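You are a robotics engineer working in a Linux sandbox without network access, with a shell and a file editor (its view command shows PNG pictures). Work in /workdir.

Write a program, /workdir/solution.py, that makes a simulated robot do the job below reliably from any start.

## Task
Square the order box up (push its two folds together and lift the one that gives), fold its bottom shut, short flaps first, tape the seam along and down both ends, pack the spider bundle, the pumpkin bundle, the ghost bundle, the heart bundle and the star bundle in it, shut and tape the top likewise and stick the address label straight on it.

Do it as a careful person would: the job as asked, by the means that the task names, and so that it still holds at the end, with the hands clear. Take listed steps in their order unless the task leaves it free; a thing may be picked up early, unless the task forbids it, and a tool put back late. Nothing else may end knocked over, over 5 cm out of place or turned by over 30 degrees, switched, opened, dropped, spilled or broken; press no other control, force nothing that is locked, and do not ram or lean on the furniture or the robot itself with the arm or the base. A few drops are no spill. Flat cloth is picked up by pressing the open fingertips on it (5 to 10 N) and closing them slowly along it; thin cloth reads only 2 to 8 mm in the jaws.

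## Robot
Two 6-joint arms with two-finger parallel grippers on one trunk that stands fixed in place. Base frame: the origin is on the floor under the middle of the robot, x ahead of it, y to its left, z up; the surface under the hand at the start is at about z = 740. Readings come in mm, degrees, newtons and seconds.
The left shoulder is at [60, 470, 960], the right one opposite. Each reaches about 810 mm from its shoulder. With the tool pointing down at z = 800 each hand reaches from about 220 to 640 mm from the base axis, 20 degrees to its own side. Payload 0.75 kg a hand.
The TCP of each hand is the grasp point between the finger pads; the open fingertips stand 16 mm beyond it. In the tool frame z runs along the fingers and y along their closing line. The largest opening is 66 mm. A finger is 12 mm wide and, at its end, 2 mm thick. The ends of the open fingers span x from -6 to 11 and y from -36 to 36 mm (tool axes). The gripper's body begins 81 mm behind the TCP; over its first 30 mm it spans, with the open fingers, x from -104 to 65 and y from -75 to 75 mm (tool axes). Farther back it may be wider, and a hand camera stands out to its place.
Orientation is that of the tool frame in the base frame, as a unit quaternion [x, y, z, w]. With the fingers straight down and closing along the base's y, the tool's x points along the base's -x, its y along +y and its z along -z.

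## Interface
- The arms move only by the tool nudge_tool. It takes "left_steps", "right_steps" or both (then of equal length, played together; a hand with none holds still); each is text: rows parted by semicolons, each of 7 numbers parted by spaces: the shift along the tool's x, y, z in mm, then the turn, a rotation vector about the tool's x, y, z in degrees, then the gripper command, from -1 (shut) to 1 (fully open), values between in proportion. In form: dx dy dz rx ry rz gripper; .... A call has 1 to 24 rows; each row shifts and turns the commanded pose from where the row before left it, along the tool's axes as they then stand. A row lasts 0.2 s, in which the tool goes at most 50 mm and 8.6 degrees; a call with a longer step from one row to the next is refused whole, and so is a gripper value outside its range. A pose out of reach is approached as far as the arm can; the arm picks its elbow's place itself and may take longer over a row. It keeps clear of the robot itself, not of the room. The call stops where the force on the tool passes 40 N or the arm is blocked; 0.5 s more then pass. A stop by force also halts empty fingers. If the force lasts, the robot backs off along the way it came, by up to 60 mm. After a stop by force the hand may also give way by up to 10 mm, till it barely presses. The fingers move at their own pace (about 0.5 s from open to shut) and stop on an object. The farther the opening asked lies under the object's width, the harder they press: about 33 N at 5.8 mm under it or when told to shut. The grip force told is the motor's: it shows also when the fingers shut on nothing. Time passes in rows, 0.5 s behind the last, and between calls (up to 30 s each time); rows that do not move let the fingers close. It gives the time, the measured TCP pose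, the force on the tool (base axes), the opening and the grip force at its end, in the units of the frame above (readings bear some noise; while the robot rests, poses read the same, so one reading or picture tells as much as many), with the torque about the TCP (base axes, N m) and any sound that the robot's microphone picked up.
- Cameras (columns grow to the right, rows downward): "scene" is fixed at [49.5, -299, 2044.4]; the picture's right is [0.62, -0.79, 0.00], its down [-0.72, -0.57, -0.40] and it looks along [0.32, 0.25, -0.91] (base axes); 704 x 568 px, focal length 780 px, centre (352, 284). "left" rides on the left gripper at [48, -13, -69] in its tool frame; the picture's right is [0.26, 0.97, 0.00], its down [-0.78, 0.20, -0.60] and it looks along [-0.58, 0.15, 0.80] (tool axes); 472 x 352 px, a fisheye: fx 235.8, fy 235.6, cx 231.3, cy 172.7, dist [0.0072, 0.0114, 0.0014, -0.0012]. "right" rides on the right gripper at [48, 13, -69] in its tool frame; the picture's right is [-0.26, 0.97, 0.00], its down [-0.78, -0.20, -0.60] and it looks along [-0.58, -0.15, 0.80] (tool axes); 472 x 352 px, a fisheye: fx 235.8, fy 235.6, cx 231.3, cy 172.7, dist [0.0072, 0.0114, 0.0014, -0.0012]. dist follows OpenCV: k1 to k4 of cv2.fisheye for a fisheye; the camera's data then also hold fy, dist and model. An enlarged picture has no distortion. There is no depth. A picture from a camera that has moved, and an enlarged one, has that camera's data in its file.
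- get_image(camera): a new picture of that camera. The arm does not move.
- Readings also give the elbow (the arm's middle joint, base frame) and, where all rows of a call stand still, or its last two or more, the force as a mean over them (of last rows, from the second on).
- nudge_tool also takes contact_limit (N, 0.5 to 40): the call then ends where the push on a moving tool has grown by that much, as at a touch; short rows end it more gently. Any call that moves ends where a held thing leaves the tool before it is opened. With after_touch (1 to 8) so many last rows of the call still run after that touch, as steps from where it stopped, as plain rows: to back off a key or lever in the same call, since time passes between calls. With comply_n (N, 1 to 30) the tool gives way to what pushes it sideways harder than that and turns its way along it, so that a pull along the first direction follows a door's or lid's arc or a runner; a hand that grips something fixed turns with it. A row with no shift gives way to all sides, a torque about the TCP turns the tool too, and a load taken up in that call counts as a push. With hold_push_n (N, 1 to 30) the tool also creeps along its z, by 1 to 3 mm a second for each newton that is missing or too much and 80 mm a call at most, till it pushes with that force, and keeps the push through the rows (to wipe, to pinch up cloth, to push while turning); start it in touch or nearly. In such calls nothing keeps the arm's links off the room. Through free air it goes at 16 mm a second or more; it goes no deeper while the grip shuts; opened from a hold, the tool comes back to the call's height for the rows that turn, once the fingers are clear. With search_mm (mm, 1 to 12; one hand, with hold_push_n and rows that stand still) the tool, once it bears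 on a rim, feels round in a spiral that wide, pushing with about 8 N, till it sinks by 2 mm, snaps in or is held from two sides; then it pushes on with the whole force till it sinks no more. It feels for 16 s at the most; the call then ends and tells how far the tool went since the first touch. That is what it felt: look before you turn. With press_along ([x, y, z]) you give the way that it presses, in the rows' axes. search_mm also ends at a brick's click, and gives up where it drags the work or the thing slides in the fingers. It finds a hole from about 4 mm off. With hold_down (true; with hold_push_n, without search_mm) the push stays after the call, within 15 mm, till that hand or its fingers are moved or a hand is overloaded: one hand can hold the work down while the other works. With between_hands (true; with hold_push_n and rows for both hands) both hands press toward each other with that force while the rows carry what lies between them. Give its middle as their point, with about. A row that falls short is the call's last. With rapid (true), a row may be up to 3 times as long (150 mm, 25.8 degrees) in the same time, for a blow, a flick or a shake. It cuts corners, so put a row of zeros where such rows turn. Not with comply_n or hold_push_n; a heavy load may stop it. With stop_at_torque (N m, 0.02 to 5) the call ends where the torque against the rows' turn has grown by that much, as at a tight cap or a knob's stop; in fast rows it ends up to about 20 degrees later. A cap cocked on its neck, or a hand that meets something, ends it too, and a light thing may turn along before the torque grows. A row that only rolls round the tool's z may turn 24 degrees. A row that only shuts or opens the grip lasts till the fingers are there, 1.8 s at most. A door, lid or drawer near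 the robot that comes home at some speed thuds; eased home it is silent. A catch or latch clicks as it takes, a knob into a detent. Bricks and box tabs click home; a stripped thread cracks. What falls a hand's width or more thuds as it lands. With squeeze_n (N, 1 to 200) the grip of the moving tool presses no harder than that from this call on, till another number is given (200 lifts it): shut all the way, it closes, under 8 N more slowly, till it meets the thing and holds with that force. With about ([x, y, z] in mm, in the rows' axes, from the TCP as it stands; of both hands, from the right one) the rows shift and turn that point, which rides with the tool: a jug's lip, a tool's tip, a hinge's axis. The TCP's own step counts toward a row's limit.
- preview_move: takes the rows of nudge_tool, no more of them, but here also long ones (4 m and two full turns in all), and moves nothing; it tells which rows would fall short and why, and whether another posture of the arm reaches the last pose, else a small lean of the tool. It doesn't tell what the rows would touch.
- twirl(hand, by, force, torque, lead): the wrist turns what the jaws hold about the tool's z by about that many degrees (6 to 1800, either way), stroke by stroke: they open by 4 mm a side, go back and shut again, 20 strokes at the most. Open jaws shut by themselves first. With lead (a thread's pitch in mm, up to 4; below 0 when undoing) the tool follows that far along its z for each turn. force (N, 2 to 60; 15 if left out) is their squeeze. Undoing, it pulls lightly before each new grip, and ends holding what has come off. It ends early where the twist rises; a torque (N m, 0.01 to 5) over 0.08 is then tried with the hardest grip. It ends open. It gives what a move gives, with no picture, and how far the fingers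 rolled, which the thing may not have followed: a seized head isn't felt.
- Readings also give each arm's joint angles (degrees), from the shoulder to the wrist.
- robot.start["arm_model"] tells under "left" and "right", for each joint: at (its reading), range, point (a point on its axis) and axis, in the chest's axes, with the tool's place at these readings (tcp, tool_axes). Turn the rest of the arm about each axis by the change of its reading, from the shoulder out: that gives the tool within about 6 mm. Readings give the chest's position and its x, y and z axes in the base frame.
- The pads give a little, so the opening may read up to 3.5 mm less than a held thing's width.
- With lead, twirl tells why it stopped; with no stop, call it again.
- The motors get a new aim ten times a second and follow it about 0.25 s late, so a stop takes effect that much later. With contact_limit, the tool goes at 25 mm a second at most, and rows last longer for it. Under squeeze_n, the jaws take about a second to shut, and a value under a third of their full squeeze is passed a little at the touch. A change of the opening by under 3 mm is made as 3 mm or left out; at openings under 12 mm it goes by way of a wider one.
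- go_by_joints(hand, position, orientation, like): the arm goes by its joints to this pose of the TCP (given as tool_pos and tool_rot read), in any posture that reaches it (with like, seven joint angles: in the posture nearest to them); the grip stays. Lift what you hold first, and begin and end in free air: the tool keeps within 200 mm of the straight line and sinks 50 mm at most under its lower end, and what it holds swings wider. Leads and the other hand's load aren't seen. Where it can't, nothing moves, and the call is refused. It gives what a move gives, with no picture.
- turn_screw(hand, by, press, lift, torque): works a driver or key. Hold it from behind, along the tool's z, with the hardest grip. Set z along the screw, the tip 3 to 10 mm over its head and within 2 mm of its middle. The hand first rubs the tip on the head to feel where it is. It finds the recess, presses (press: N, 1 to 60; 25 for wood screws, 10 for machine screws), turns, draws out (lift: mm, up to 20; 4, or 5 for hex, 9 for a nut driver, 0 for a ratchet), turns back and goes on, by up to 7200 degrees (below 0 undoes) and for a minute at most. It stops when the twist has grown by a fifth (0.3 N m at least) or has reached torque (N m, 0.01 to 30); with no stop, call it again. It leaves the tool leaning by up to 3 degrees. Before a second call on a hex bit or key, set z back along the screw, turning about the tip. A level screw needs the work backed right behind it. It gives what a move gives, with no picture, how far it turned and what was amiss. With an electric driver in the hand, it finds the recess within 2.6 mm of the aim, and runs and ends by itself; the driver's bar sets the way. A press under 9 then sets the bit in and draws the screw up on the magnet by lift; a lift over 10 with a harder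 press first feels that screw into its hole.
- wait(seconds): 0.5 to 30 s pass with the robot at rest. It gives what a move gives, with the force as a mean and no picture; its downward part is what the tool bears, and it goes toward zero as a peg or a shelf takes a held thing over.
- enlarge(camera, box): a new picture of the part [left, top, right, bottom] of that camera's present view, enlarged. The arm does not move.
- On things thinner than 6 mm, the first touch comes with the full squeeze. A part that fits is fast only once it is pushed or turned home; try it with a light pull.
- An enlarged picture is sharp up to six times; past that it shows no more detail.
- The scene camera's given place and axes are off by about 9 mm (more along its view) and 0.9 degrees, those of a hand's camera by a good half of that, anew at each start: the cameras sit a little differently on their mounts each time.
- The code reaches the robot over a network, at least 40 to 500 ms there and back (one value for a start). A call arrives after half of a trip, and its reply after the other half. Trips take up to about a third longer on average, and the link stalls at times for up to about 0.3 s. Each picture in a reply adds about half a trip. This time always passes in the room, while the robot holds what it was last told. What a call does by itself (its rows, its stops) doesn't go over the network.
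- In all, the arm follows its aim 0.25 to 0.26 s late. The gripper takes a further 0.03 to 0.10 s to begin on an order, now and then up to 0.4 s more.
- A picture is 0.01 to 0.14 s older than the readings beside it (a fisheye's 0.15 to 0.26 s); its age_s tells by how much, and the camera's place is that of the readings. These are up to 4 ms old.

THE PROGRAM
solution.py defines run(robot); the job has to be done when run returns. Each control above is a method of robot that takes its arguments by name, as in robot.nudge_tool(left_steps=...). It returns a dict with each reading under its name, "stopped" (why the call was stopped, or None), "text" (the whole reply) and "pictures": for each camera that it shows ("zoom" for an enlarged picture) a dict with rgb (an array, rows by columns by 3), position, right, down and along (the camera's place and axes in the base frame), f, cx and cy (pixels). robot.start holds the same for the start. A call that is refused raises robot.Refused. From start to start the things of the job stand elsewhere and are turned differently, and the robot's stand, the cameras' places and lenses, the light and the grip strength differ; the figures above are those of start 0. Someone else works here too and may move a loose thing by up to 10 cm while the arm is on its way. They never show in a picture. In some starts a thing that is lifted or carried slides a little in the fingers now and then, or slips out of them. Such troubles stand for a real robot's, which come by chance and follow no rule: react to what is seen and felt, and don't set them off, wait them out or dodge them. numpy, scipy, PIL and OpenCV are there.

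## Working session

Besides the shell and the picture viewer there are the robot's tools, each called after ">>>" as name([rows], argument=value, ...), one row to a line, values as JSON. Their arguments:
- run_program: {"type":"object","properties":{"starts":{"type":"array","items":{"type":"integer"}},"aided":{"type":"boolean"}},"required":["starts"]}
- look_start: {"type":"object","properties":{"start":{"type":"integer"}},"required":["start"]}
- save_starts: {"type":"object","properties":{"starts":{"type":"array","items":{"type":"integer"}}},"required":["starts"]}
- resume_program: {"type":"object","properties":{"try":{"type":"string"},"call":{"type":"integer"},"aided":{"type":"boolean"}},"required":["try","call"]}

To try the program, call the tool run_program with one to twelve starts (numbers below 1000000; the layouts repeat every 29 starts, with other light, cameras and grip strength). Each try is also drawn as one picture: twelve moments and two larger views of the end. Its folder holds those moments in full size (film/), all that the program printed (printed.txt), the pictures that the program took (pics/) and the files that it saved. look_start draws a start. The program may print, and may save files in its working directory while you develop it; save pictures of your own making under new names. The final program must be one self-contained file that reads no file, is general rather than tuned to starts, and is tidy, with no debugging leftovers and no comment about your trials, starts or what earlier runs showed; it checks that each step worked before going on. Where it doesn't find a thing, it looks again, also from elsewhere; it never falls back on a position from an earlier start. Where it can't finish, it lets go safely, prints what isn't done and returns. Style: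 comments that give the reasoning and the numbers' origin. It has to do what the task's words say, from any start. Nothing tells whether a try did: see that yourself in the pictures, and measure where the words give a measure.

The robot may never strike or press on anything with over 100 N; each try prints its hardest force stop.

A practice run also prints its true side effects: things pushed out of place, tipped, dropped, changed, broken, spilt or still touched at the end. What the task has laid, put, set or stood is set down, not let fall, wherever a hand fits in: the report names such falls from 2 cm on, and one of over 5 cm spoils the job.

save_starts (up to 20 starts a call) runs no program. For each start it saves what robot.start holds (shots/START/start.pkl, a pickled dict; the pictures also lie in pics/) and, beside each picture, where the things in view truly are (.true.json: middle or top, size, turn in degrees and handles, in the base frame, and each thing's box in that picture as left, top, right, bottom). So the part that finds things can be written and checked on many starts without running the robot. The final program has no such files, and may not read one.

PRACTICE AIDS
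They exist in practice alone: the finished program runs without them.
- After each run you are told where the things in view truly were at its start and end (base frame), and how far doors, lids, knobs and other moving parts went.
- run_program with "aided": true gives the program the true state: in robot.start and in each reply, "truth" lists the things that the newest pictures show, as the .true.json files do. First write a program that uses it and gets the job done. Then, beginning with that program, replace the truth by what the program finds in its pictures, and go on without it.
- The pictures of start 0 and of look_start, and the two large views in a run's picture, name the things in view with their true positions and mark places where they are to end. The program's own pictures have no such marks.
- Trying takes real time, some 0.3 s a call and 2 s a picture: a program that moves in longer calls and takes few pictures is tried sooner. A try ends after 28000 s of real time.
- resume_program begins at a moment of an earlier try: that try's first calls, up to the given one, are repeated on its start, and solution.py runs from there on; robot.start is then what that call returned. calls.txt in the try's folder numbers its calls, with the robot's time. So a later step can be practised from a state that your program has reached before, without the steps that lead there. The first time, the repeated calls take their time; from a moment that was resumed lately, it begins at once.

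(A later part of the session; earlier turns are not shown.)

```bash
cd /workdir && wc -l src/*.py dev/*.py && cat src/1_base.py && cat src/2_vision.py
```

```text
   216 src/1_base.py
   435 src/2_vision.py
   284 src/3_motion.py
   136 src/4_things.py
   231 src/5_poses.py
   858 src/6_job.py
    40 dev/an_ident.py
    19 dev/b1.py
    10 dev/b2.py
     4 dev/b3.py
    11 dev/b4.py
     5 dev/b5.py
     6 dev/b6.py
     8 dev/b7.py
    10 dev/b8.py
    66 dev/base.py
   135 dev/bot0.py
   239 dev/bot1.py
     3 dev/c1.py
    19 dev/c2.py
    34 dev/cal1.py
    30 dev/cal2.py
    21 dev/dry.py
    32 dev/e1.py
    20 dev/e2.py
    29 dev/e3.py
     7 dev/ed.py
   115 dev/fit0.py
    16 dev/g1.py
    14 dev/g2.py
    13 dev/gun.py
   116 dev/hooks.py
    17 dev/lay.py
    50 dev/mock.py
    13 dev/mock_more.py
    39 dev/o1.py
    18 dev/o2.py
    19 dev/o3.py
     9 dev/o4.py
    12 dev/o5.py
    11 dev/o6.py
    10 dev/o7.py
    28 dev/o8.py
     2 dev/o9.py
    22 dev/off.py
    19 dev/p1.py
     9 dev/q1.py
    32 dev/q10.py
    12 dev/q2.py
    10 dev/q3.py
     6 dev/q4.py
    18 dev/q5.py
    29 dev/q6.py
    10 dev/q7.py
     9 dev/q8.py
    18 dev/q9.py
    11 dev/r1.py
    12 dev/r2.py
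    25 dev/r3.py
     7 dev/r4.py
    17 dev/reach.py
     1 dev/s.py
    22 dev/t1.py
    12 dev/t10.py
     6 dev/t11.py
    24 dev/t2.py
    25 dev/t3.py
    21 dev/t4.py
    22 dev/t5.py
    21 dev/t6.py
    23 dev/t7.py
    33 dev/t8.py
    22 dev/t9.py
    49 dev/tb.py
    12 dev/top.py
    29 dev/truecam.py
    21 dev/vis.py
  4019 total
import contextlib
import copy
import itertools
import math
import re
from typing import NamedTuple

import cv2
import numpy as np
from scipy.spatial.transform import Rotation

X, Y, Z = np.eye(3)
ZERO = np.zeros(3)
HANDS = ('left', 'right')
TABLE = 740.0


class Trouble(Exception):
    """A step did not go as planned."""


class OutOfReach(Trouble):
    """No posture of the arm gives a pose; nothing has moved."""


# ---------------------------------------------------------------- geometry

def norm(v):
    return np.linalg.norm(v, axis=-1)


def unit(v):
    v = np.asarray(v, float)
    return v / norm(v)[..., None]


def sin(deg):
    return np.sin(np.radians(deg))


def cos(deg):
    return np.cos(np.radians(deg))


def wrap(deg, period=360):
    return (deg + period / 2) % period - period / 2


def heading(deg):
    return np.array([cos(deg), sin(deg), 0.0])


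def yaw_of(v):
    return math.degrees(math.atan2(v[1], v[0]))


def level(v):
    return np.asarray(v, float) * [1, 1, 0]


def turn(vector):
    """The rotation matrix of a rotation vector."""
    return cv2.Rodrigues(np.radians(np.asarray(vector, float)))[0]


def turn_of(R):
    """The rotation vector of a rotation matrix."""
    return np.degrees(Rotation.from_matrix(R).as_rotvec())


def spin(axis, deg):
    """Rotation matrices about the coordinate axis 0, 1 or 2, for any array of angles."""
    i, j = (axis + 1) % 3, (axis + 2) % 3
    R = np.zeros(np.shape(deg) + (3, 3))
    R[..., axis, axis] = 1
    R[..., i, i] = R[..., j, j] = cos(deg)
    R[..., j, i], R[..., i, j] = sin(deg), -sin(deg)
    return R


def frame(z, x=None, y=None):
    """Tool axes with the fingers along z, and x or y as near as may be to the one given."""
    z = unit(z)
    y = unit(np.cross(z, x if y is None else np.cross(y, z)))
    return np.column_stack([np.cross(y, z), y, z])


def leaning(*leans):
    """The fingers' direction when the wrist leans from the vertical by (level direction, angle) pairs."""
    return unit(-Z - sum(d * sin(a) / cos(a) for d, a in leans))


class Pose(NamedTuple):
    """A pose of the point between the fingertips, the opening (None: as it is) and the push to exert."""
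    p: np.ndarray
    R: np.ndarray
    gap: float = None
    push: np.ndarray = ZERO

    def moved(self, shift):
        return self._replace(p=self.p + shift)

    def but(self, **changes):
        return self._replace(**changes)

    def toward(self, other, t):
        return Pose(self.p + (other.p - self.p) * t, self.R @ turn(t * turn_of(self.R.T @ other.R)),
                    self.gap if other.gap is None else other.gap, self.push + (other.push - self.push) * t)

    def steps_to(self, other, mm, deg):
        return math.ceil(max(norm(other.p - self.p) / mm, norm(turn_of(self.R.T @ other.R)) / deg, 1))


class Solids(NamedTuple):
    """Cuboids: their middles, axes and half sizes."""
    middle: np.ndarray
    axes: np.ndarray
    half: np.ndarray

    @staticmethod
    def of(items):
        return Solids(*(np.array(column, float) for column in zip(*items)))

    def placed(self, p, R):
        return Solids(p + self.middle @ R.T, R @ self.axes, self.half)

    def plus(self, other):
        return Solids(*(np.concatenate(pair) for pair in zip(self, other)))

    def footprints(self):
        corners = np.array([[1, 1, 0], [1, -1, 0], [-1, -1, 0], [-1, 1, 0]])
        return [(middle + corners * half @ axes.T)[:, :2] for middle, axes, half in zip(*self)]

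    def distance(self, points):
        """From each point to the nearest cuboid; below 0 inside."""
        out = np.abs((points.reshape(-1, 3) - self.middle[:, None]) @ self.axes) - self.half[:, None]
        return (norm(np.maximum(out, 0)) + np.minimum(out.max(-1), 0)).min(0).reshape(points.shape[:-1])

    def depth(self, eye, rays):
        """How far each ray goes to the first cuboid; infinite if it misses them all."""
        start = (eye - self.middle)[:, None] @ self.axes
        along = rays.reshape(-1, 3) @ self.axes + 1e-12
        a, b = (-self.half[:, None] - start) / along, (self.half[:, None] - start) / along
        enter, leave = np.minimum(a, b).max(-1), np.maximum(a, b).min(-1)
        return np.where((enter < leave) & (enter > 0), enter, np.inf).min(0).reshape(rays.shape[:-1])


# ---------------------------------------------------------------- the arms' build

# Lengths and ranges as robot.start["arm_model"] gives them. The fingertips are 16 mm beyond the TCP.
SIDE = {'left': 1, 'right': -1}
SHOULDER = {hand: np.array([60.0, 470.0 * SIDE[hand], 960.0]) for hand in HANDS}
UPPER_ARM, FOREARM, TIP, HAND = np.array([60.0, 0.0, 300.0]), 300.0, 16.0, 215.7
# The wrist's bend is kept on its positive side: rows that pass through zero there shift the command.
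RANGE = np.array([[-175, 175], [-104, 70], [2, 178], [-175, 175], [6, 126], [-175, 175]], float)
TOOL_AXES = spin(1, 90)
OPEN = 66.0


def links(hand, q):
    """Elbow, wrist, fingertip and tool axes for any array of six joint angles."""
    s = -SIDE[hand]
    upper = spin(2, s * q[..., 0]) @ spin(1, q[..., 1])
    lower = upper @ spin(1, q[..., 2] - 90)
    R = lower @ spin(0, s * q[..., 3]) @ spin(1, q[..., 4]) @ spin(0, s * q[..., 5]) @ TOOL_AXES
    elbow = SHOULDER[hand] + upper @ UPPER_ARM
    wrist = elbow + FOREARM * lower[..., 0]
    return elbow, wrist, wrist + HAND * R[..., 2], R


def forward(hand, q):
    return Pose(*links(hand, q)[2:])


def inverse(hand, pose):
    """The joint angles for a pose, or None where the arm is too short (5 mm are kept in hand)."""
    s, upper, offset = -SIDE[hand], norm(UPPER_ARM), yaw_of(UPPER_ARM[[2, 0]])
    w = pose.p - HAND * pose.R[:, 2] - SHOULDER[hand]
    d = norm(w)
    if not 120 < d < upper + FOREARM - 5:
        return None
    q1 = math.degrees(math.acos(w[2] / d) - math.acos((upper ** 2 + d * d - FOREARM ** 2) / (2 * upper * d))) - offset
    q2 = 180 + offset - math.degrees(math.acos((upper ** 2 + FOREARM ** 2 - d * d) / (2 * upper * FOREARM)))
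    M = (spin(2, yaw_of(w)) @ spin(1, q1 + q2 - 90)).T @ pose.R @ TOOL_AXES.T
    return np.array([s * yaw_of(w), q1, q2, s * yaw_of([-M[2, 0], M[1, 0]]),
                     math.degrees(math.acos(np.clip(M[0, 0], -1, 1))), s * yaw_of([M[0, 2], M[0, 1]])])


def spare(q):
    """Degrees to the nearest end of a joint's range."""
    return -math.inf if q is None else float(np.minimum(q - RANGE[:, 0], RANGE[:, 1] - q).min())


def ease_of(q):
    """The same, but counting the elbow as straight at 22 degrees: from there on it gains the hand under 5 mm."""
    return -50 if q is None else min(spare(q), q[2] - 22)


# The hand as balls (x, y, z, radius; tool axes, from the fingertips), after the spans in its description:
# a finger (y from its pad), then the rail, the fisheye camera, the second camera, motor and wrist.
FINGER_BALLS = np.array([[0, 1, -5, 6], [2, 5, -18, 9], [5, 10, -34, 12], [7, 16, -52, 17], [9, 18, -76, 20]], float)
BODY_BALLS = np.array([[0, y, -119, 23] for y in (-53, -26, 0, 26, 53)]
                      + [[46, 0, -94, 25], [-45, 0, -145, 18], [-86, 0, -132, 26], [0, 0, -155, 40], [0, 0, -212, 40]], float)


def balls(hand, q, gap, load=None):
    """Middles and radii of balls that cover the arm, its hand and what that holds."""
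    elbow, wrist, p, R = links(hand, q)
    finger = FINGER_BALLS + [0, gap / 2, 0, 0]
    tool = np.vstack([finger, finger * [1, -1, 1, 1], BODY_BALLS] + ([] if load is None else [load]))
    t = np.linspace(0.14, 1, 7)[:, None]
    arm = [a[..., None, :] + (b - a)[..., None, :] * t for a, b in ((wrist, elbow), (elbow, SHOULDER[hand]))]
    middles = np.concatenate([p[..., None, :] + tool[:, :3] @ np.swapaxes(R, -1, -2), *arm], axis=-2)
    return middles, np.r_[tool[:, 3], [38] * 7, [52] * 7]


# ---------------------------------------------------------------- pictures

class View:
    """A picture with its lens. An 'eye' is the camera's Pose, its axes right, down and along."""

    def __init__(self, camera, picture):
        self.camera = camera
        self.rgb = balanced(cv2.GaussianBlur(picture['rgb'].astype(np.float32), (0, 0), 0.7))
        u, _, v = np.linalg.svd(np.column_stack([picture['right'], picture['down'], picture['along']]))
        self.told = Pose(np.array(picture['position'], float), u @ v)
        self.focal = np.array([picture['f'], picture.get('fy', picture['f'])])
        self.centre = np.array([picture['cx'], picture['cy']])
        self.bulge = [*picture['dist'][::-1], 1] if picture.get('model') == 'fisheye' else None
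        self.eye = self.told
        self.joints, self.play = None, 0
        self.free = np.ones(self.rgb.shape[:2], np.float32)

    def pixels(self, points, eye=None):
        eye = eye or self.eye
        d = (points - eye.p) @ eye.R
        if self.bulge is None:
            return self.centre + self.focal * d[..., :2] / np.maximum(d[..., 2:], 1)
        r = norm(d[..., :2])[..., None] + 1e-9
        t = np.minimum(np.arctan2(r, d[..., 2:]), 1.6)
        return self.centre + self.focal * d[..., :2] / r * t * np.polyval(self.bulge, t * t)

    def rays(self, pixels, eye=None):
        a = (pixels - self.centre) / self.focal
        r = norm(a)[..., None] + 1e-9
        t = np.arctan(r)
        if self.bulge is not None:
            for _ in range(4):
                t = np.minimum(r, 1.6) / np.polyval(self.bulge, t * t)
        return np.concatenate([a / r * np.sin(t), np.cos(t)], axis=-1) @ (eye or self.eye).R.T

    def hide(self, points, grow):
        """Mark the hull of these points as showing the robot."""
        hull = np.zeros(self.free.shape, np.uint8)
        cv2.fillConvexPoly(hull, cv2.convexHull(self.pixels(points, self.told).round().astype(np.int32)), 1)
        self.free[cv2.dilate(hull, np.ones((grow, grow), np.uint8)) > 0] = 0

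    def hide_balls(self, middles, radii):
        off = middles - self.eye.p
        for px, size, ahead in zip(self.pixels(middles), radii / norm(off), unit(off) @ self.eye.R[:, 2]):
            if ahead > 0.2:
                cv2.circle(self.free, tuple(px.round().astype(int)), int(self.focal[0] * min(size, 0.8)), 0, -1)

    def sample(self, pixels):
        """Colours at an array of pixels; NaN outside the picture and on the robot."""
        pixels = pixels.astype(np.float32)
        colour, free = (cv2.remap(image, pixels[..., 0], pixels[..., 1], cv2.INTER_LINEAR) for image in (self.rgb, self.free))
        return np.where(free[..., None] > 0.99, colour, np.nan)


def log_ratio(rgb, a, b):
    """Ratios of channels hardly change with shade; the 8 grey levels calm the noise in the dark."""
    return np.log((rgb[..., a] + 8) / (rgb[..., b] + 8))


def balanced(rgb):
    """Take out colour cast and exposure: what is bright and nearly grey, mostly the table, becomes a grey of 140."""
    some = rgb[::4, ::4].reshape(-1, 3)
    grey = some[(np.abs(log_ratio(some, 0, 2)) < 0.26) & (some.min(1) > 85)]
    if len(grey) < 200:
        return rgb
    brightness = grey.mean(1, keepdims=True)
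    return rgb / np.median(grey / brightness, axis=0) * (140 / np.median(brightness))


def ramp(value, low, high):
    return np.clip((value - low) / (high - low), 0, 1)


def card_like(rgb):
    """ln(red/blue) is within 0.15 of zero for the grey table, and 0.5 to 1 for card."""
    return ramp(log_ratio(rgb, 0, 2), 0.05, 0.55)


def red_like(rgb):
    """The gun's red falls off from red to green only; card and orange cloth fall off evenly down to blue."""
    return ramp(log_ratio(rgb, 0, 1) - log_ratio(rgb, 1, 2), 0.2, 0.6)


def tape_like(rgb):
    """ln(green/blue) is about 0.4 for card and over 1 for the orange tape."""
    return ramp(log_ratio(rgb, 1, 2), 0.4, 0.9)


def paper_like(rgb):
    return ramp(rgb.min(-1), 100, 175)


def board_like(rgb):
    """Darker than the table, or coloured like a bundle."""
    return np.maximum(1 - ramp(rgb.mean(-1), 88, 118), ramp(log_ratio(rgb, 0, 2), 0.1, 0.3))


class Outline(NamedTuple):
    """Points on a model's outline: on which solid, where on it, and their pixels and outward normals."""
    solid: np.ndarray
    spot: np.ndarray
    pixel: np.ndarray
    normal: np.ndarray

    def points(self, solids):
        return solids.middle[self.solid] + (solids.axes[self.solid] @ self.spot[..., None])[..., 0]

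    def only(self, keep):
        return Outline(*(column[keep] for column in self))


def outline_of(solids, view, eye, spacing=8):
    """Sample every edge of the solids, and keep what has solid on one side in the picture and none on the other."""
    rows = []
    for k, half in enumerate(solids.half):
        for a in range(3):
            n = int(2 * half[a] / spacing)
            for signs in itertools.product((-1, 1), repeat=2):
                spot = np.roll(np.column_stack([(np.arange(n) * 2 + 1) / max(n, 1) - 1, np.tile(signs, (n, 1))]), a, axis=1)
                rows.append(np.column_stack([np.full(n, k), np.full(n, a), spot * half]))
    rows = np.vstack(rows)
    solid, axis = rows[:, :2].astype(int).T
    points = Outline(solid, rows[:, 2:], None, None).points(solids)
    pixel = view.pixels(points, eye)
    normal = unit((view.pixels(points + solids.axes[solid, :, axis], eye) - pixel)[:, ::-1] * [1, -1] + 1e-9)
    line = Outline(solid, rows[:, 2:], pixel, normal).only(np.isfinite(view.sample(pixel[None])[0, :, 0]))
    if not len(line.solid):
        return line
    probes = line.pixel[:, None] + np.array([-4, -0.4, 0.4, 4])[:, None] * line.normal[:, None]
    covered = np.isfinite(solids.depth(eye.p, view.rays(probes, eye)))
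    inward = (covered == [0, 0, 1, 1]).all(1)
< truncated lines 427-460 >
...(views, solids_at, eyes_at, likeness, prior, covariance, start=None, reaches=(20, 13, 8, 5, 3, 3)):
    """Bring a model's outline onto the edges in the views, weighed against a Gaussian prior on its parameters.

    The search for edges narrows from round to round, and what stays far off counts less and less.
    """
    x = np.array(prior if start is None else start, float)
    information = np.linalg.inv(covariance)
    for reach in reaches:
        solids, eyes = solids_at(x), eyes_at(x)
        lines = [outline_of(solids, view, eye) for view, eye in zip(views, eyes)]
        edges = [find_edges(view, line, likeness, reach) if len(line.solid) else line for view, line in zip(views, lines)]

        def misses(x):
            solids = solids_at(x)
            return np.concatenate([((view.pixels(edge.points(solids), eye) - edge.pixel) * edge.normal).sum(1)
                                   for view, eye, edge in zip(views, eyes_at(x), edges)])

        miss = misses(x)
        slope = np.column_stack([(misses(x + 0.01 * e) - miss) / 0.01 for e in np.eye(len(x))])
        scale, step = max(reach / 4, 0.8), np.zeros(len(x))
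        for _ in range(6):
            weight = 1 / (1 + ((miss + slope @ step) / scale) ** 2) / max(scale, 2) ** 2
            normal = slope.T @ (slope * weight[:, None]) + information
            step = -np.linalg.solve(normal, slope.T @ (weight * miss) + information @ (x - prior))
        x += step
    points = sum(len(line.solid) for line in lines)
    share = (np.abs(miss + slope @ step) < 1.5).sum() / max(points, 1)
    return Fit(x, np.linalg.inv(normal), points, share, (x - prior) @ information @ (x - prior))


def rough_shift(views, solids, middle, likeness, mm, deg):
    """Try shifts and turns of a thing on the table; gives (x, y, yaw) of the one whose outline shows best."""
    shifts = np.linspace(-mm, mm, 2 * math.ceil(mm / 7) + 1)
    shifts = np.array(list(itertools.product(shifts, shifts, [0])))
    yaws = np.linspace(-deg, deg, 2 * math.ceil(deg / 4) + 1)
    score = -0.02 * (norm(shifts) / mm)[None] - 0.02 * np.abs(yaws / deg)[:, None]
    for view in views:
        line = outline_of(solids, view, view.eye, 16)
        if len(line.solid) < 5:
            continue
        points = line.points(solids)
        # Probes 6 mm to either side of the outline, fixed to the thing, bridge the gaps of the grid.
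        aside = view.rays(line.pixel + line.normal) - view.rays(line.pixel)
        for i, yaw in enumerate(yaws):
            inner, outer = (likeness(view.sample(view.pixels(
                (points + side * unit(aside) - middle) @ spin(2, yaw).T + middle + shifts[:, None]))) for side in (-6, 6))
            score[i] += np.nan_to_num(inner - outer).mean(1)
    i, j = np.unravel_index(score.argmax(), score.shape)
    return np.array([*shifts[j, :2], yaws[i]])


class Plan:
    """Views laid onto a level plane, so that lengths and angles on it can be read off."""

    def __init__(self, views, middle, size, mm):
        self.mm, self.origin = mm, np.array([middle[0] - size[0] / 2, middle[1] - size[1] / 2, middle[2]])
        i, j = np.meshgrid(np.arange(0, size[0], mm), np.arange(0, size[1], mm))
        points = self.points = self.origin + np.stack([i, j, 0 * i], axis=-1)
        self.rgb, best = np.full(points.shape, np.nan, np.float32), np.zeros(i.shape)
        for view in views:
            # Each point is taken from the view that looks down on it most steeply.
            rgb, steep = view.sample(view.pixels(points)), unit(view.eye.p - points)[..., 2]
            better = np.isfinite(rgb[..., 0]) & (steep > best)
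            self.rgb[better], best[better] = rgb[better], steep[better]

    def point(self, column, row):
        return self.origin + [column * self.mm, row * self.mm, 0]

    def best_match(self, image, polygons, yaws, rim=14, depth=200, within=math.inf):
        """Place (x, y, yaw) and score (1 at best) where the image is 0 on a rim round the polygons, and 1 that deep in.
        It is sought within so many mm of the plan's middle."""
        image = np.nan_to_num(2 * image - 1).astype(np.float32)
        allowed = (norm(self.points - self.points.mean((0, 1))) < within).astype(np.uint8)
        r = int((max(norm(polygon).max() for polygon in polygons) + rim) / self.mm) + 2
        inside = np.zeros((8 * r + 4, 8 * r + 4), np.uint8)         # drawn four times as fine
        for polygon in polygons:
            cv2.fillPoly(inside, [(4 * (polygon / self.mm + r) + 1.5).round().astype(np.int32)], 1)
        around = (cv2.distanceTransform(1 - inside, cv2.DIST_L2, 5) < 4 * rim / self.mm) & (inside == 0)
        inside = inside * (cv2.distanceTransform(inside, cv2.DIST_L2, 5) < 4 * depth / self.mm)
        kernel = cv2.resize(8 * (inside / inside.sum() - around / around.sum()), None, fx=0.25, fy=0.25, interpolation=cv2.INTER_AREA)
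        best = (None, -2)
        for yaw in yaws:
            turned = cv2.warpAffine(kernel, cv2.getRotationMatrix2D((r, r), -float(yaw), 1), kernel.shape)
            _, score, _, at = cv2.minMaxLoc(cv2.filter2D(image, -1, turned, borderType=cv2.BORDER_CONSTANT), allowed)
            if score > best[1]:
                best = (np.array([*self.point(*at)[:2], yaw]), score)
        return best


def at_place(solids, place):
    return solids.placed(np.array([*place[:2], 0]), spin(2, place[2]))


def refine(views, solids, likeness, place):
    """The place (x, y, yaw) of a thing from its outline, starting some mm off; None if the outline does not show."""
    fit = fit_outline(views, lambda x: at_place(solids, x), lambda x: [view.eye for view in views], likeness,
                      place, np.diag([15.0, 15.0, 6.0]) ** 2, reaches=(13, 8, 5, 3, 3))
    return fit.x if fit.good else None


# ---------------------------------------------------------------- what is known of the robot's errors and the box

# Where the top corner of an open finger shows in its camera, on the plane of the fingertips (tool axes).
FINGER_CORNER = np.array([8.2, 33.6, 0.0])


class Rig:
    """One Gaussian estimate of the errors in the readings, and of where the box stands.

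    The box has known sizes and stands on a known table, so every picture of it measures the camera's true pose.
    For each arm: offsets of the six joints, shift and turn of the shoulder, shift and turn of the camera's mount.
    The spreads follow the robot's description (some mm, and 2 to 6 degrees at the hand, mostly from the wrist).
    """
    PART = {'left': np.arange(18), 'right': np.arange(18, 36), 'scene': np.arange(36, 42), 'box': np.arange(42, 45)}
    ARM_SPREAD = [0.8, 0.6, 0.6, 2.2, 1.8, 1.8, 4, 4, 4, 0.5, 0.8, 0.3, 5, 5, 5, 0.4, 0.4, 0.4]
    PLAY = 0.25     # degrees by which each joint may lie off its reading from one picture to the next

    def __init__(self):
        self.x = np.zeros(45)
        self.covariance = np.diag(np.array(2 * self.ARM_SPREAD + [9, 9, 14, 0.6, 0.6, 0.6] + [100, 100, 30], float) ** 2)

    def tool(self, hand, q, x=None):
        """Where the fingertips truly are when the joints read q."""
        error = (self.x if x is None else x)[self.PART[hand]]
        pose, base = forward(hand, q + error[:6]), turn(error[9:12])
        return Pose(SHOULDER[hand] + error[6:9] + base @ (pose.p - SHOULDER[hand]), base @ pose.R)

    def joints(self, hand, pose):
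        """What the joints will read when the fingertips truly are at this pose; None if it is out of reach."""
        error = self.x[self.PART[hand]]
        back = turn(-error[9:12])
        q = inverse(hand, Pose(SHOULDER[hand] + back @ (pose.p - SHOULDER[hand] - error[6:9]), back @ pose.R))
        return None if q is None else q - error[:6]

    def eye(self, view, x=None, play=0):
        error = (self.x if x is None else x)[self.PART[view.camera]]
        if view.camera == 'scene':
            return Pose(view.told.p + error[:3], turn(error[3:]) @ view.told.R)
        read, true = forward(view.camera, view.joints), self.tool(view.camera, view.joints + play, x)
        return Pose(true.p + true.R @ (read.R.T @ (view.told.p - read.p) + error[12:15]),
                    true.R @ turn(error[15:]) @ read.R.T @ view.told.R)

    def update(self, miss, spread):
        """A Kalman step: miss(x) would be zero but for noise of that spread. An unlikely miss is left out."""
        now = miss(self.x)
        slope = np.column_stack([(miss(self.x + 0.01 * e) - now) / 0.01 for e in np.eye(len(self.x))])
        weight = np.linalg.inv(slope @ self.covariance @ slope.T + spread ** 2 * np.eye(len(now)))
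        if now @ weight @ now < 25:
            gain = self.covariance @ slope.T @ weight
            self.x -= gain @ now
            self.covariance -= gain @ slope @ self.covariance

    def see_fingers(self, views):
        """The open fingers' top corners tell how the camera sits. Only the fingers are dark in all of the views."""
        view, read = views[0], forward(views[0].camera, views[0].joints)
        brightest = np.max([v.rgb.mean(-1) / np.percentile(v.rgb, 75) for v in views], axis=0).astype(np.float32)
        for side in (-1, 1):
            spots = np.stack(np.meshgrid(np.arange(-14, 32, 0.2), side * np.arange(12, 64, 0.2), 0, indexing='ij'), -1)[:, :, 0]
            pixels = view.pixels(read.p + spots @ read.R.T, view.told).astype(np.float32)
            shade = cv2.remap(brightest, pixels[..., 0], pixels[..., 1], cv2.INTER_LINEAR)
            patches = cv2.connectedComponents(np.uint8(shade < np.percentile(shade, (3, 60)).mean()))[1]
            finger = patches == np.bincount(patches[patches > 0], minlength=1).argmax()
            corner = pixels[finger][(spots[finger] @ [1, -0.2 * side, 0]).argmax()]

            def miss(x):
                tool = self.tool(view.camera, view.joints, x)
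                return view.pixels(tool.p + tool.R @ (FINGER_CORNER * [1, side, 1]), self.eye(view, x)) - corner
            self.update(miss, 1.2)


# The box, as measured in the pictures: inside 220 x 150, walls 90 high, flaps 75 long, card 3.5 thick.
# The long flaps are hinged one thickness farther out than the short ones, so that they lie on top.
HALF_LONG, HALF_WIDE, CARD, FLAP = 110.0, 75.0, 3.5, 75.0
LONG_HINGE, SHORT_HINGE = 46.5, 42.75       # from the walls' middle
FLAT = 2.0                                  # the angle between the walls of the flat box


class Box:
    """The box's shape. Its x runs along the long walls and its z toward the end that is being worked on.

    The flaps' angles (0 straight, 90 shut) go round: long at -y, short at +x, long at +y, short at -x.
    """

    def __init__(self):
        self.lying = True
        self.shear = FLAT
        self.flaps = np.zeros(4)
        self.far_flaps = 0.0

    @staticmethod
    def upright():
        """Square and open, standing on its shut bottom."""
        box = Box()
        box.lying, box.shear, box.far_flaps = False, 90.0, 90.0
        return box

    def axes(self, yaw):
        return spin(2, yaw) @ spin(0, 90 if self.lying else 0)

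    def middle(self, place, shear=None):
        """A lying box is placed by its lowest wall, which stays put while the others swing."""
        if self.lying:
            swing = heading(self.shear if shear is None else shear) * HALF_WIDE
            return np.array([*place[:2], TABLE + CARD]) + self.axes(place[2]) @ swing
        return np.array([*place[:2], TABLE + LONG_HINGE + max(FLAP * cos(self.far_flaps) - 0.8, CARD / 2)])

    def panels(self, place, change=np.zeros(8)):
        """Walls and flaps at (x, y, yaw); change: of height, two tilts, shear and the four flaps."""
        shear = self.shear + change[3]
        across, items = heading(shear), []
        sides = ((-HALF_WIDE * across, X, HALF_LONG, LONG_HINGE), (HALF_LONG * X, across, HALF_WIDE, SHORT_HINGE),
                 (HALF_WIDE * across, -X, HALF_LONG, LONG_HINGE), (-HALF_LONG * X, -across, HALF_WIDE, SHORT_HINGE))
        for (inner, along, half, hinge), angle in zip(sides, self.flaps + change[4:]):
            out = np.array([along[1], -along[0], 0])
            wall = inner + out * CARD / 2
            items.append((wall, np.array([along, -out, Z]).T, (half + 1, CARD / 2, hinge - 0.5)))
            for end, a in ((Z, angle), (-Z, self.far_flaps)):
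                way, face = end * cos(a) - out * sin(a), out * cos(a) + end * sin(a)
                items.append((wall + end * hinge + way * (FLAP - 0.6) / 2, np.array([along, face, way]).T,
                              (half - 2, CARD / 2, (FLAP - 0.6) / 2)))
        return Solids.of(items).placed(self.middle(place, shear) + change[0] * Z,
                                       turn([change[1], change[2], 0]) @ self.axes(place[2]))


def fit_box(rig, box, views, moved=(0, 0), shear=1.0, flaps=3.0, tilt=0.4):
    """Fit the box in the views and, if it is found, improve the rig's estimate and the box's shape.

    moved: mm and degrees by which it may have slid; shear, flaps, tilt: the degrees by which these are unsure.
    If it does not fit well there, it is sought as far off as someone may have pushed it.
    """
    cameras = list(dict.fromkeys(view.camera for view in views))
    used = np.concatenate([Rig.PART[name] for name in ['box'] + cameras])
    n = len(used)
    extra = np.r_[0.7 + 2 * tilt, tilt, tilt, shear, np.broadcast_to(flaps, 4), np.repeat([Rig.PLAY + view.play for view in views], 6)]
    prior = np.r_[rig.x[used], 0 * extra]
    cache = {}

    def solids_at(x):
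        key = (*x[:3], *x[n:n + 8])
        if key not in cache:
            cache[key] = box.panels(x[:3], x[n:n + 8])
        return cache[key]

    def eyes_at(x):
        full = rig.x.copy()
        full[used] = x[:n]
        return [rig.eye(view, full, play) for view, play in zip(views, x[n + 8:].reshape(-1, 6))]

    def attempt(mm, deg):
        known = rig.covariance + np.diag(np.r_[np.zeros(42), mm, mm, deg] / 2) ** 2
        covariance = np.diag(np.r_[np.zeros(n), extra ** 2])
        covariance[:n, :n] = known[np.ix_(used, used)]
        start = prior.copy()
        if mm > 10:
            start[:3] += rough_shift(views, solids_at(prior), np.r_[prior[:2], 0], card_like, mm, deg)
        return fit_outline(views, solids_at, eyes_at, card_like, prior, covariance, start), known

    fit, known = attempt(*moved)
    if fit.share < 0.85 or not fit.good:
        fit, known = max((fit, known), attempt(*np.maximum(moved, (120, 32))), key=lambda found: found[0].good * found[0].share)
    if fit.good:
        # The rest of the estimate follows through its correlation with what was fitted.
        before = known[np.ix_(used, used)]
        gain = known[:, used] @ np.linalg.inv(before)
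        rig.x += gain @ (fit.x - prior)[:n]
        rig.covariance = known + gain @ (fit.covariance[:n, :n] - before) @ gain.T
        box.shear += fit.x[n + 3]
        box.flaps = box.flaps + fit.x[n + 4:n + 8]
        for view, eye in zip(views, eyes_at(fit.x)):
            view.eye = eye
    return fit
```

```bash
cd /workdir && cat src/3_motion.py
```

```text
# ---------------------------------------------------------------- moving

# The joints are soft. From comparing commands with readings: each stays behind its command by a dead band
# (degrees), sags under the arm's weight (degrees), and gives way to a load by its stiffness (N m / rad).
DEAD_BAND = np.array([0.13, 0.92, 0.5, 0.2, 0.2, 0.35])
SAG = np.array([0.0, 0.85, 0.3, 0.0, 0.1, 0.0])
STIFFNESS = np.array([150.0, 265.0, 170.0, 70.0, 40.0, 12.0])
# Corners of a finger (tool axes, from the tip of its pad), to tell where it shows in its own camera.
FINGER_HULL = np.array([[x, y, z] for z, xs, back in ((1, (-7, 7), 4), (-46, (-9, 24), 22), (-64, (-10, 31), 42), (-101, (-12, 42), 50))
                        for x in xs for y in (-1, back)], float)
# A hand camera's place, and the middle of what it sees past the fingers (tool axes, from the fingertips).
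CAMERA = {hand: (np.array([48, -13 * side, -85]), unit([-0.4, 0.1 * side, 0.9])) for hand, side in SIDE.items()}


class Row(NamedTuple):
    """One step of an arm: the pose meant, its joint readings, the lead over friction, and the pose commanded."""
    aim: Pose
    joints: np.ndarray
    lead: np.ndarray
    command: Pose


class Arm:
    def __init__(self, hand, rig, reply):
        self.hand, self.rig = hand, rig
        self.load = None            # balls round what it holds
        self.contact = ZERO         # where it pushes, in the tool's axes from the fingertips
        self.read(reply)
        self.restart(self.width)

    def read(self, reply):
        R = Rotation.from_quat(reply[self.hand + '_tool_rot']).as_matrix()
        q = np.delete(np.array(reply[self.hand + '_joint angles'], float), 2)
        # The pose is told more finely than the joints.
        fine = inverse(self.hand, Pose(reply[self.hand + '_tool_pos'] + TIP * R[:, 2], R))
        self.q = fine if fine is not None and np.abs(fine - q).max() < 0.3 else q
        self.width = reply[self.hand + '_width']
        self.force = np.array(reply[self.hand + '_wrist_force'], float)

    def restart(self, gap, sag=SAG):
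        """Take the command, which is never told, to be what holds the arm where it is."""
        self.sag = SAG.copy()
        self.row = Row(self.pose.but(gap=gap), self.q, np.zeros(6), forward(self.hand, self.q - sag))

    @property
    def pose(self):
        return self.rig.tool(self.hand, self.q)

    @property
    def aim(self):
        """The last pose asked for, by the newest estimate of the rig."""
        return self.rig.tool(self.hand, self.row.joints).but(gap=self.row.aim.gap, push=self.row.aim.push)

    def balls(self, q=None, gap=None):
        return balls(self.hand, (self.q if q is None else q) + self.rig.x[Rig.PART[self.hand][:6]],
                     self.row.aim.gap if gap is None else gap, self.load)

    def reaches(self, *poses, degrees=5):
        joints = [self.rig.joints(self.hand, pose) for pose in poses]
        return all(spare(q) > degrees for q in joints) and (np.abs(np.diff(joints, axis=0)) < 120).all()

    def posture(self, pose):
        """The joint readings for a pose. Where the arm falls a little short, the hand leans about its contact."""
        for deg in range(16):
            leaned = [pose.R @ turn(deg * heading(way)) for way in range(0, 360 if deg else 1, 20)]
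            postures = [self.rig.joints(self.hand, Pose(pose.p + (pose.R - R) @ self.contact, R)) for R in leaned]
            q = max(postures, key=ease_of)
            if spare(q) > 2:
                if deg: lean_log(self.hand, deg, pose)
                return q
        raise OutOfReach(f'the {self.hand} hand cannot get to {pose.p.round()}')

    def row_to(self, aim, last, q=None):
        """Command beyond the aim by the dead band, against the sag, and by what the push will bend the arm."""
        q = self.posture(aim) if q is None else q
        if np.abs(q - last.joints).max() > 90:
            raise OutOfReach(f'the {self.hand} hand cannot turn on to {aim.p.round()}')
        lead = np.clip(last.lead + 8 * (q - last.joints), -DEAD_BAND, DEAD_BAND)
        _, _, p, R = links(self.hand, q + 0.01 * np.eye(7, 6))
        point = p + R @ self.contact
        torque = (point[:6] - point[6]) @ aim.push / 1000 / math.radians(0.01)
        return Row(aim, q, lead, forward(self.hand, q + lead - self.sag + np.degrees(torque / STIFFNESS)))

    def learn(self):
        """After a move through free air, what is left between aim and reading is sag."""
        self.sag = self.sag + 0.8 * (self.q - self.row.joints)
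        if np.abs(self.sag - SAG).max() > 3.5:
            self.restart(self.row.aim.gap)


class Stopped(Trouble):
    """The robot ended a call early, by force or because something left the fingers."""


class Motion:
    """Both arms, moved in true coordinates."""

    def __init__(self, robot, rig):
        self.robot, self.rig = robot, rig
        self.arm = {hand: Arm(hand, rig, robot.start) for hand in HANDS}
        self.overview = View('scene', robot.start['pictures']['scene'])
        self.sounds = []
        self.random = np.random.default_rng(0)

    def call(self, name, **arguments):
        try:
            reply = getattr(self.robot, name)(**arguments)
        except self.robot.Refused as refusal:
            for arm in self.arm.values():
                arm.restart(arm.row.aim.gap)
            raise Trouble(f'a call was refused: {refusal}') from refusal
        if 'left_tool_pos' in reply:
            for arm in self.arm.values():
                arm.read(reply)
        self.sounds += re.findall(r'heard: (.*)', reply['text'])
        return reply

    def go(self, mm=25, deg=6, rest=0, touching=False, **paths):
        """Move one hand or both in straight lines through a pose or a list of poses, by so many mm and degrees a row."""
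        paths = {hand: [path] if isinstance(path, Pose) else path for hand, path in paths.items()}
        rows = {hand: [self.arm[hand].row._replace(aim=self.arm[hand].aim)] for hand in paths}
        for goals in zip(*paths.values()):
            starts = [rows[hand][-1].aim for hand in paths]
            # A push grows by 5 N a row at the most.
            n = max(max(a.steps_to(b, mm, deg), math.ceil(norm(b.push - a.push) / 5)) for a, b in zip(starts, goals))
            for hand, a, b in zip(paths, starts, goals):
                for k in range(1, n + 1):
                    rows[hand].append(self.arm[hand].row_to(a.toward(b, k / n), rows[hand][-1]))
        self.play({hand: path[1:] + path[-1:] * rest for hand, path in rows.items()}, touching)

    def play(self, paths, touching):
        """Send rows, split where a step would pass the robot's limits of 50 mm and 8.6 degrees."""
        steps, last = [], {hand: self.arm[hand].row for hand in paths}
        for rows in zip(*paths.values()):
            n = max(last[hand].command.steps_to(row.command, 45, 8.4) for hand, row in zip(paths, rows))
            steps += [{hand: row._replace(command=last[hand].command.toward(row.command, k / n))
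                       for hand, row in zip(paths, rows)} for k in range(1, n + 1)]
            last = steps[-1]
        for first in range(0, len(steps), 24):
            text = {hand: [] for hand in paths}
            for step in steps[first:first + 24]:
                for hand, row in step.items():
                    a, b = self.arm[hand].row.command, row.command
                    shift = a.R.T @ (b.p - a.p - TIP * (b.R[:, 2] - a.R[:, 2]))
                    grip = np.clip(2 * row.aim.gap / OPEN - 1, -1, 1)
                    text[hand].append(' '.join(f'{v:.3f}' for v in (*shift, *turn_of(a.R.T @ b.R), grip)))
                    self.arm[hand].row = row
            reply = self.call('nudge_tool', **{hand + '_steps': '; '.join(rows) for hand, rows in text.items()})
            if reply['stopped']:
                for hand in paths:
                    self.arm[hand].restart(self.arm[hand].row.aim.gap, sag=0)
                raise Stopped(reply['stopped'])
        if not touching:
            for hand in paths:
                self.arm[hand].learn()

    def settle(self, *hands, mm=1.5):
        """Take up what the last move through free air has left over. A joint that went too far backs off and comes
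        again from the same side: turning it round would bring in its friction twice, and that is not known so well."""
        for _ in range(3):
            paths = {}
            for arm in (self.arm[hand] for hand in hands):
                if norm(arm.pose.p - arm.aim.p) > mm:
                    row, need = arm.row._replace(aim=arm.aim), arm.row.joints - arm.q
                    over = (row.lead * need < 0) & (np.abs(row.lead) > 0.7 * DEAD_BAND)
                    row = row._replace(lead=np.where(over, row.lead, np.clip(row.lead + 8 * need, -DEAD_BAND, DEAD_BAND)))
                    back = arm.row_to(row.aim, row, row.joints - 0.3 * over * np.sign(row.lead))
                    paths[arm.hand] = [back, back, *[arm.row_to(row.aim, back, row.joints)] * 2]
            if paths:
                self.play(paths, False)

    def feel_down(self, **poses):
        """From these poses, lower the hands by small steps until each bears on something. Friction alone shows as 3 N."""
        for _ in range(9):
            self.go(mm=4, touching=True, **poses)
            poses = {hand: pose.moved(-2.5 * Z) for hand, pose in poses.items() if self.arm[hand].force[2] < 8}
            if not poses:
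                return
        raise Trouble('the fingers meet nothing')

    def lag(self, *hands):
        """How far these hands are from their aims, at the most."""
        return max(norm(self.arm[hand].pose.p - self.arm[hand].aim.p) for hand in hands)

    def grip(self, **gaps):
        """Open or shut, and give the fingers their half second and the 0.4 s by which they may start late."""
        self.go(rest=3, touching=True, **{hand: self.arm[hand].aim.but(gap=gap) for hand, gap in gaps.items()})

    def clearance(self, hand, q, things, gap=None):
        """For each posture, the least gap from the arm to the things and to the other arm."""
        middles, radii = self.arm[hand].balls(q, gap)
        others, other_radii = self.arm['right' if hand == 'left' else 'left'].balls()
        between = (norm(middles[..., None, :] - others) - other_radii).min(-1) - 15
        return (np.minimum(things.distance(middles[..., :-3, :]), between[..., :-3]) - radii[:-3]).min(-1)

    def route(self, hand, goal, things, gap):
        """Joint postures from here to the goal that keep clear of the things: straight, else by one or two random stops."""
        start = self.arm[hand].row.joints
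        ends = self.clearance(hand, np.array([start, goal]), things, gap)

        def line(a, b):
            return np.linspace(a, b, int(np.abs((b - a) / [2, 2, 2.5, 4, 4, 5]).max()) + 2)[1:]

        def clear(path):
            # 25 mm are kept, but near the ends no more than these have.
            away = [np.abs((path - end) * [1, 1, 1, 0.4, 0.5, 0.2]).max(1) for end in (start, goal)]
            need = np.minimum(25, np.minimum(ends[0] - 3 + away[0], ends[1] - 3 + away[1]))
            return (self.clearance(hand, path, things, gap) > need).all()

        def by(*stops):
            points = [start, *stops, goal]
            return np.vstack([line(a, b) for a, b in zip(points, points[1:])])

        def stop(near, scale):
            raised = near + scale * (self.random.normal(size=6) * [15, 10, 12, 20, 15, 20] + [0, -12, -8, 0, 0, 0])
            return np.clip(raised, RANGE[:, 0] + 5, RANGE[:, 1] - 5)

        if clear(by()):
            return by()
        for scale in (0.4, 0.7, 1.0, 1.5, 2.0):
            tries = [by(stop(start + (goal - start) * self.random.random(), scale)) for _ in range(25)]
            tries += [by(stop(start, scale), stop(goal, scale)) for _ in range(25)]
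            for path in sorted(tries, key=len):
                if clear(path):
                    return path
        raise OutOfReach(f'the {hand} hand finds no free way')

    def travel(self, hand, pose, things, pace=2):
        """Go to a pose by the joints, round the things. The path has a posture every 2 degrees; pace of them make a row."""
        arm = self.arm[hand]
        gap = arm.row.aim.gap if pose.gap is None else pose.gap
        rows = [arm.row]
        for q in self.route(hand, arm.posture(pose), things, max(gap, arm.row.aim.gap))[::-pace][::-1]:
            rows.append(arm.row_to(self.rig.tool(hand, q).but(gap=gap), rows[-1], q))
        self.play({hand: rows[1:] + rows[-1:]}, False)

    def vantage(self, hand, target, distance, things, wish=None, steep=40):
        """A free pose whose camera looks down on the target, at least so steeply.

        Of many drawn by lot it takes the one nearest to the wished wrist angles, else to the present posture.
        """
        camera, sight = CAMERA[hand]
        found = []
        for R in Rotation.random(3000, random_state=1).as_matrix():
            if (R @ sight)[2] < -sin(steep) and R[2, 2] < -0.3:
                pose = Pose(target - R @ (camera + distance * sight), R, OPEN)
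                q = self.rig.joints(hand, pose)
                if spare(q) > 8:
                    cost = norm((q - self.arm[hand].q) * [2, 2, 2, 1, 1, 0.6]) if wish is None else norm(q[3:] - wish)
                    found.append((cost, q, pose))
        for _, q, pose in sorted(found, key=lambda item: item[0]):
            if self.clearance(hand, q, things, OPEN) > 30:
                return pose
        raise OutOfReach(f'the {hand} hand finds no place to look at {target.round()} from')

    def view(self, camera, around=None, masked=HANDS):
        """A picture, with the robot's parts masked out. Around a point, the scene camera's is enlarged to 520 mm."""
        if camera == 'scene' and around is not None:
            whole = self.overview
            middle = whole.pixels(around, self.rig.eye(whole))
            half = 260 * whole.focal[0] / norm(around - whole.told.p) * np.array([1, 0.81])
            middle = np.clip(middle, half, whole.free.shape[::-1] - half)
            reply = self.call('enlarge', camera=camera, box=[round(v) for v in (*(middle - half), *(middle + half))])
        else:
            reply = self.call('get_image', camera=camera)
        view = View(camera, next(iter(reply['pictures'].values())))
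        if camera != 'scene':
            arm = self.arm[camera]
            view.joints, read = arm.q, forward(camera, arm.q)
            view.play = 0.06 * norm(arm.aim.push)       # under a push the links flex beyond what the motors tell
            for side in (-1, 1):
                corners = (FINGER_HULL + [0, arm.width / 2, 0]) * [1, side, 1]
                edges = corners[:, None, None] + (corners[None, :, None] - corners[:, None, None]) * np.linspace(0, 1, 6)[:, None]
                view.hide(read.p + edges.reshape(-1, 3) @ read.R.T, 13)
            if arm.load is not None:
                view.hide_balls(read.p + arm.load[:, :3] @ read.R.T, arm.load[:, 3] + 8)
            view.free[view.rays(np.stack(np.indices(view.free.shape)[::-1], axis=-1)) @ view.told.R[:, 2] < cos(58)] = 0
        view.eye = self.rig.eye(view)
        for hand in set(masked) - {camera}:
            middles, radii = self.arm[hand].balls()
            view.hide_balls(middles, radii + 14)
        return view
```

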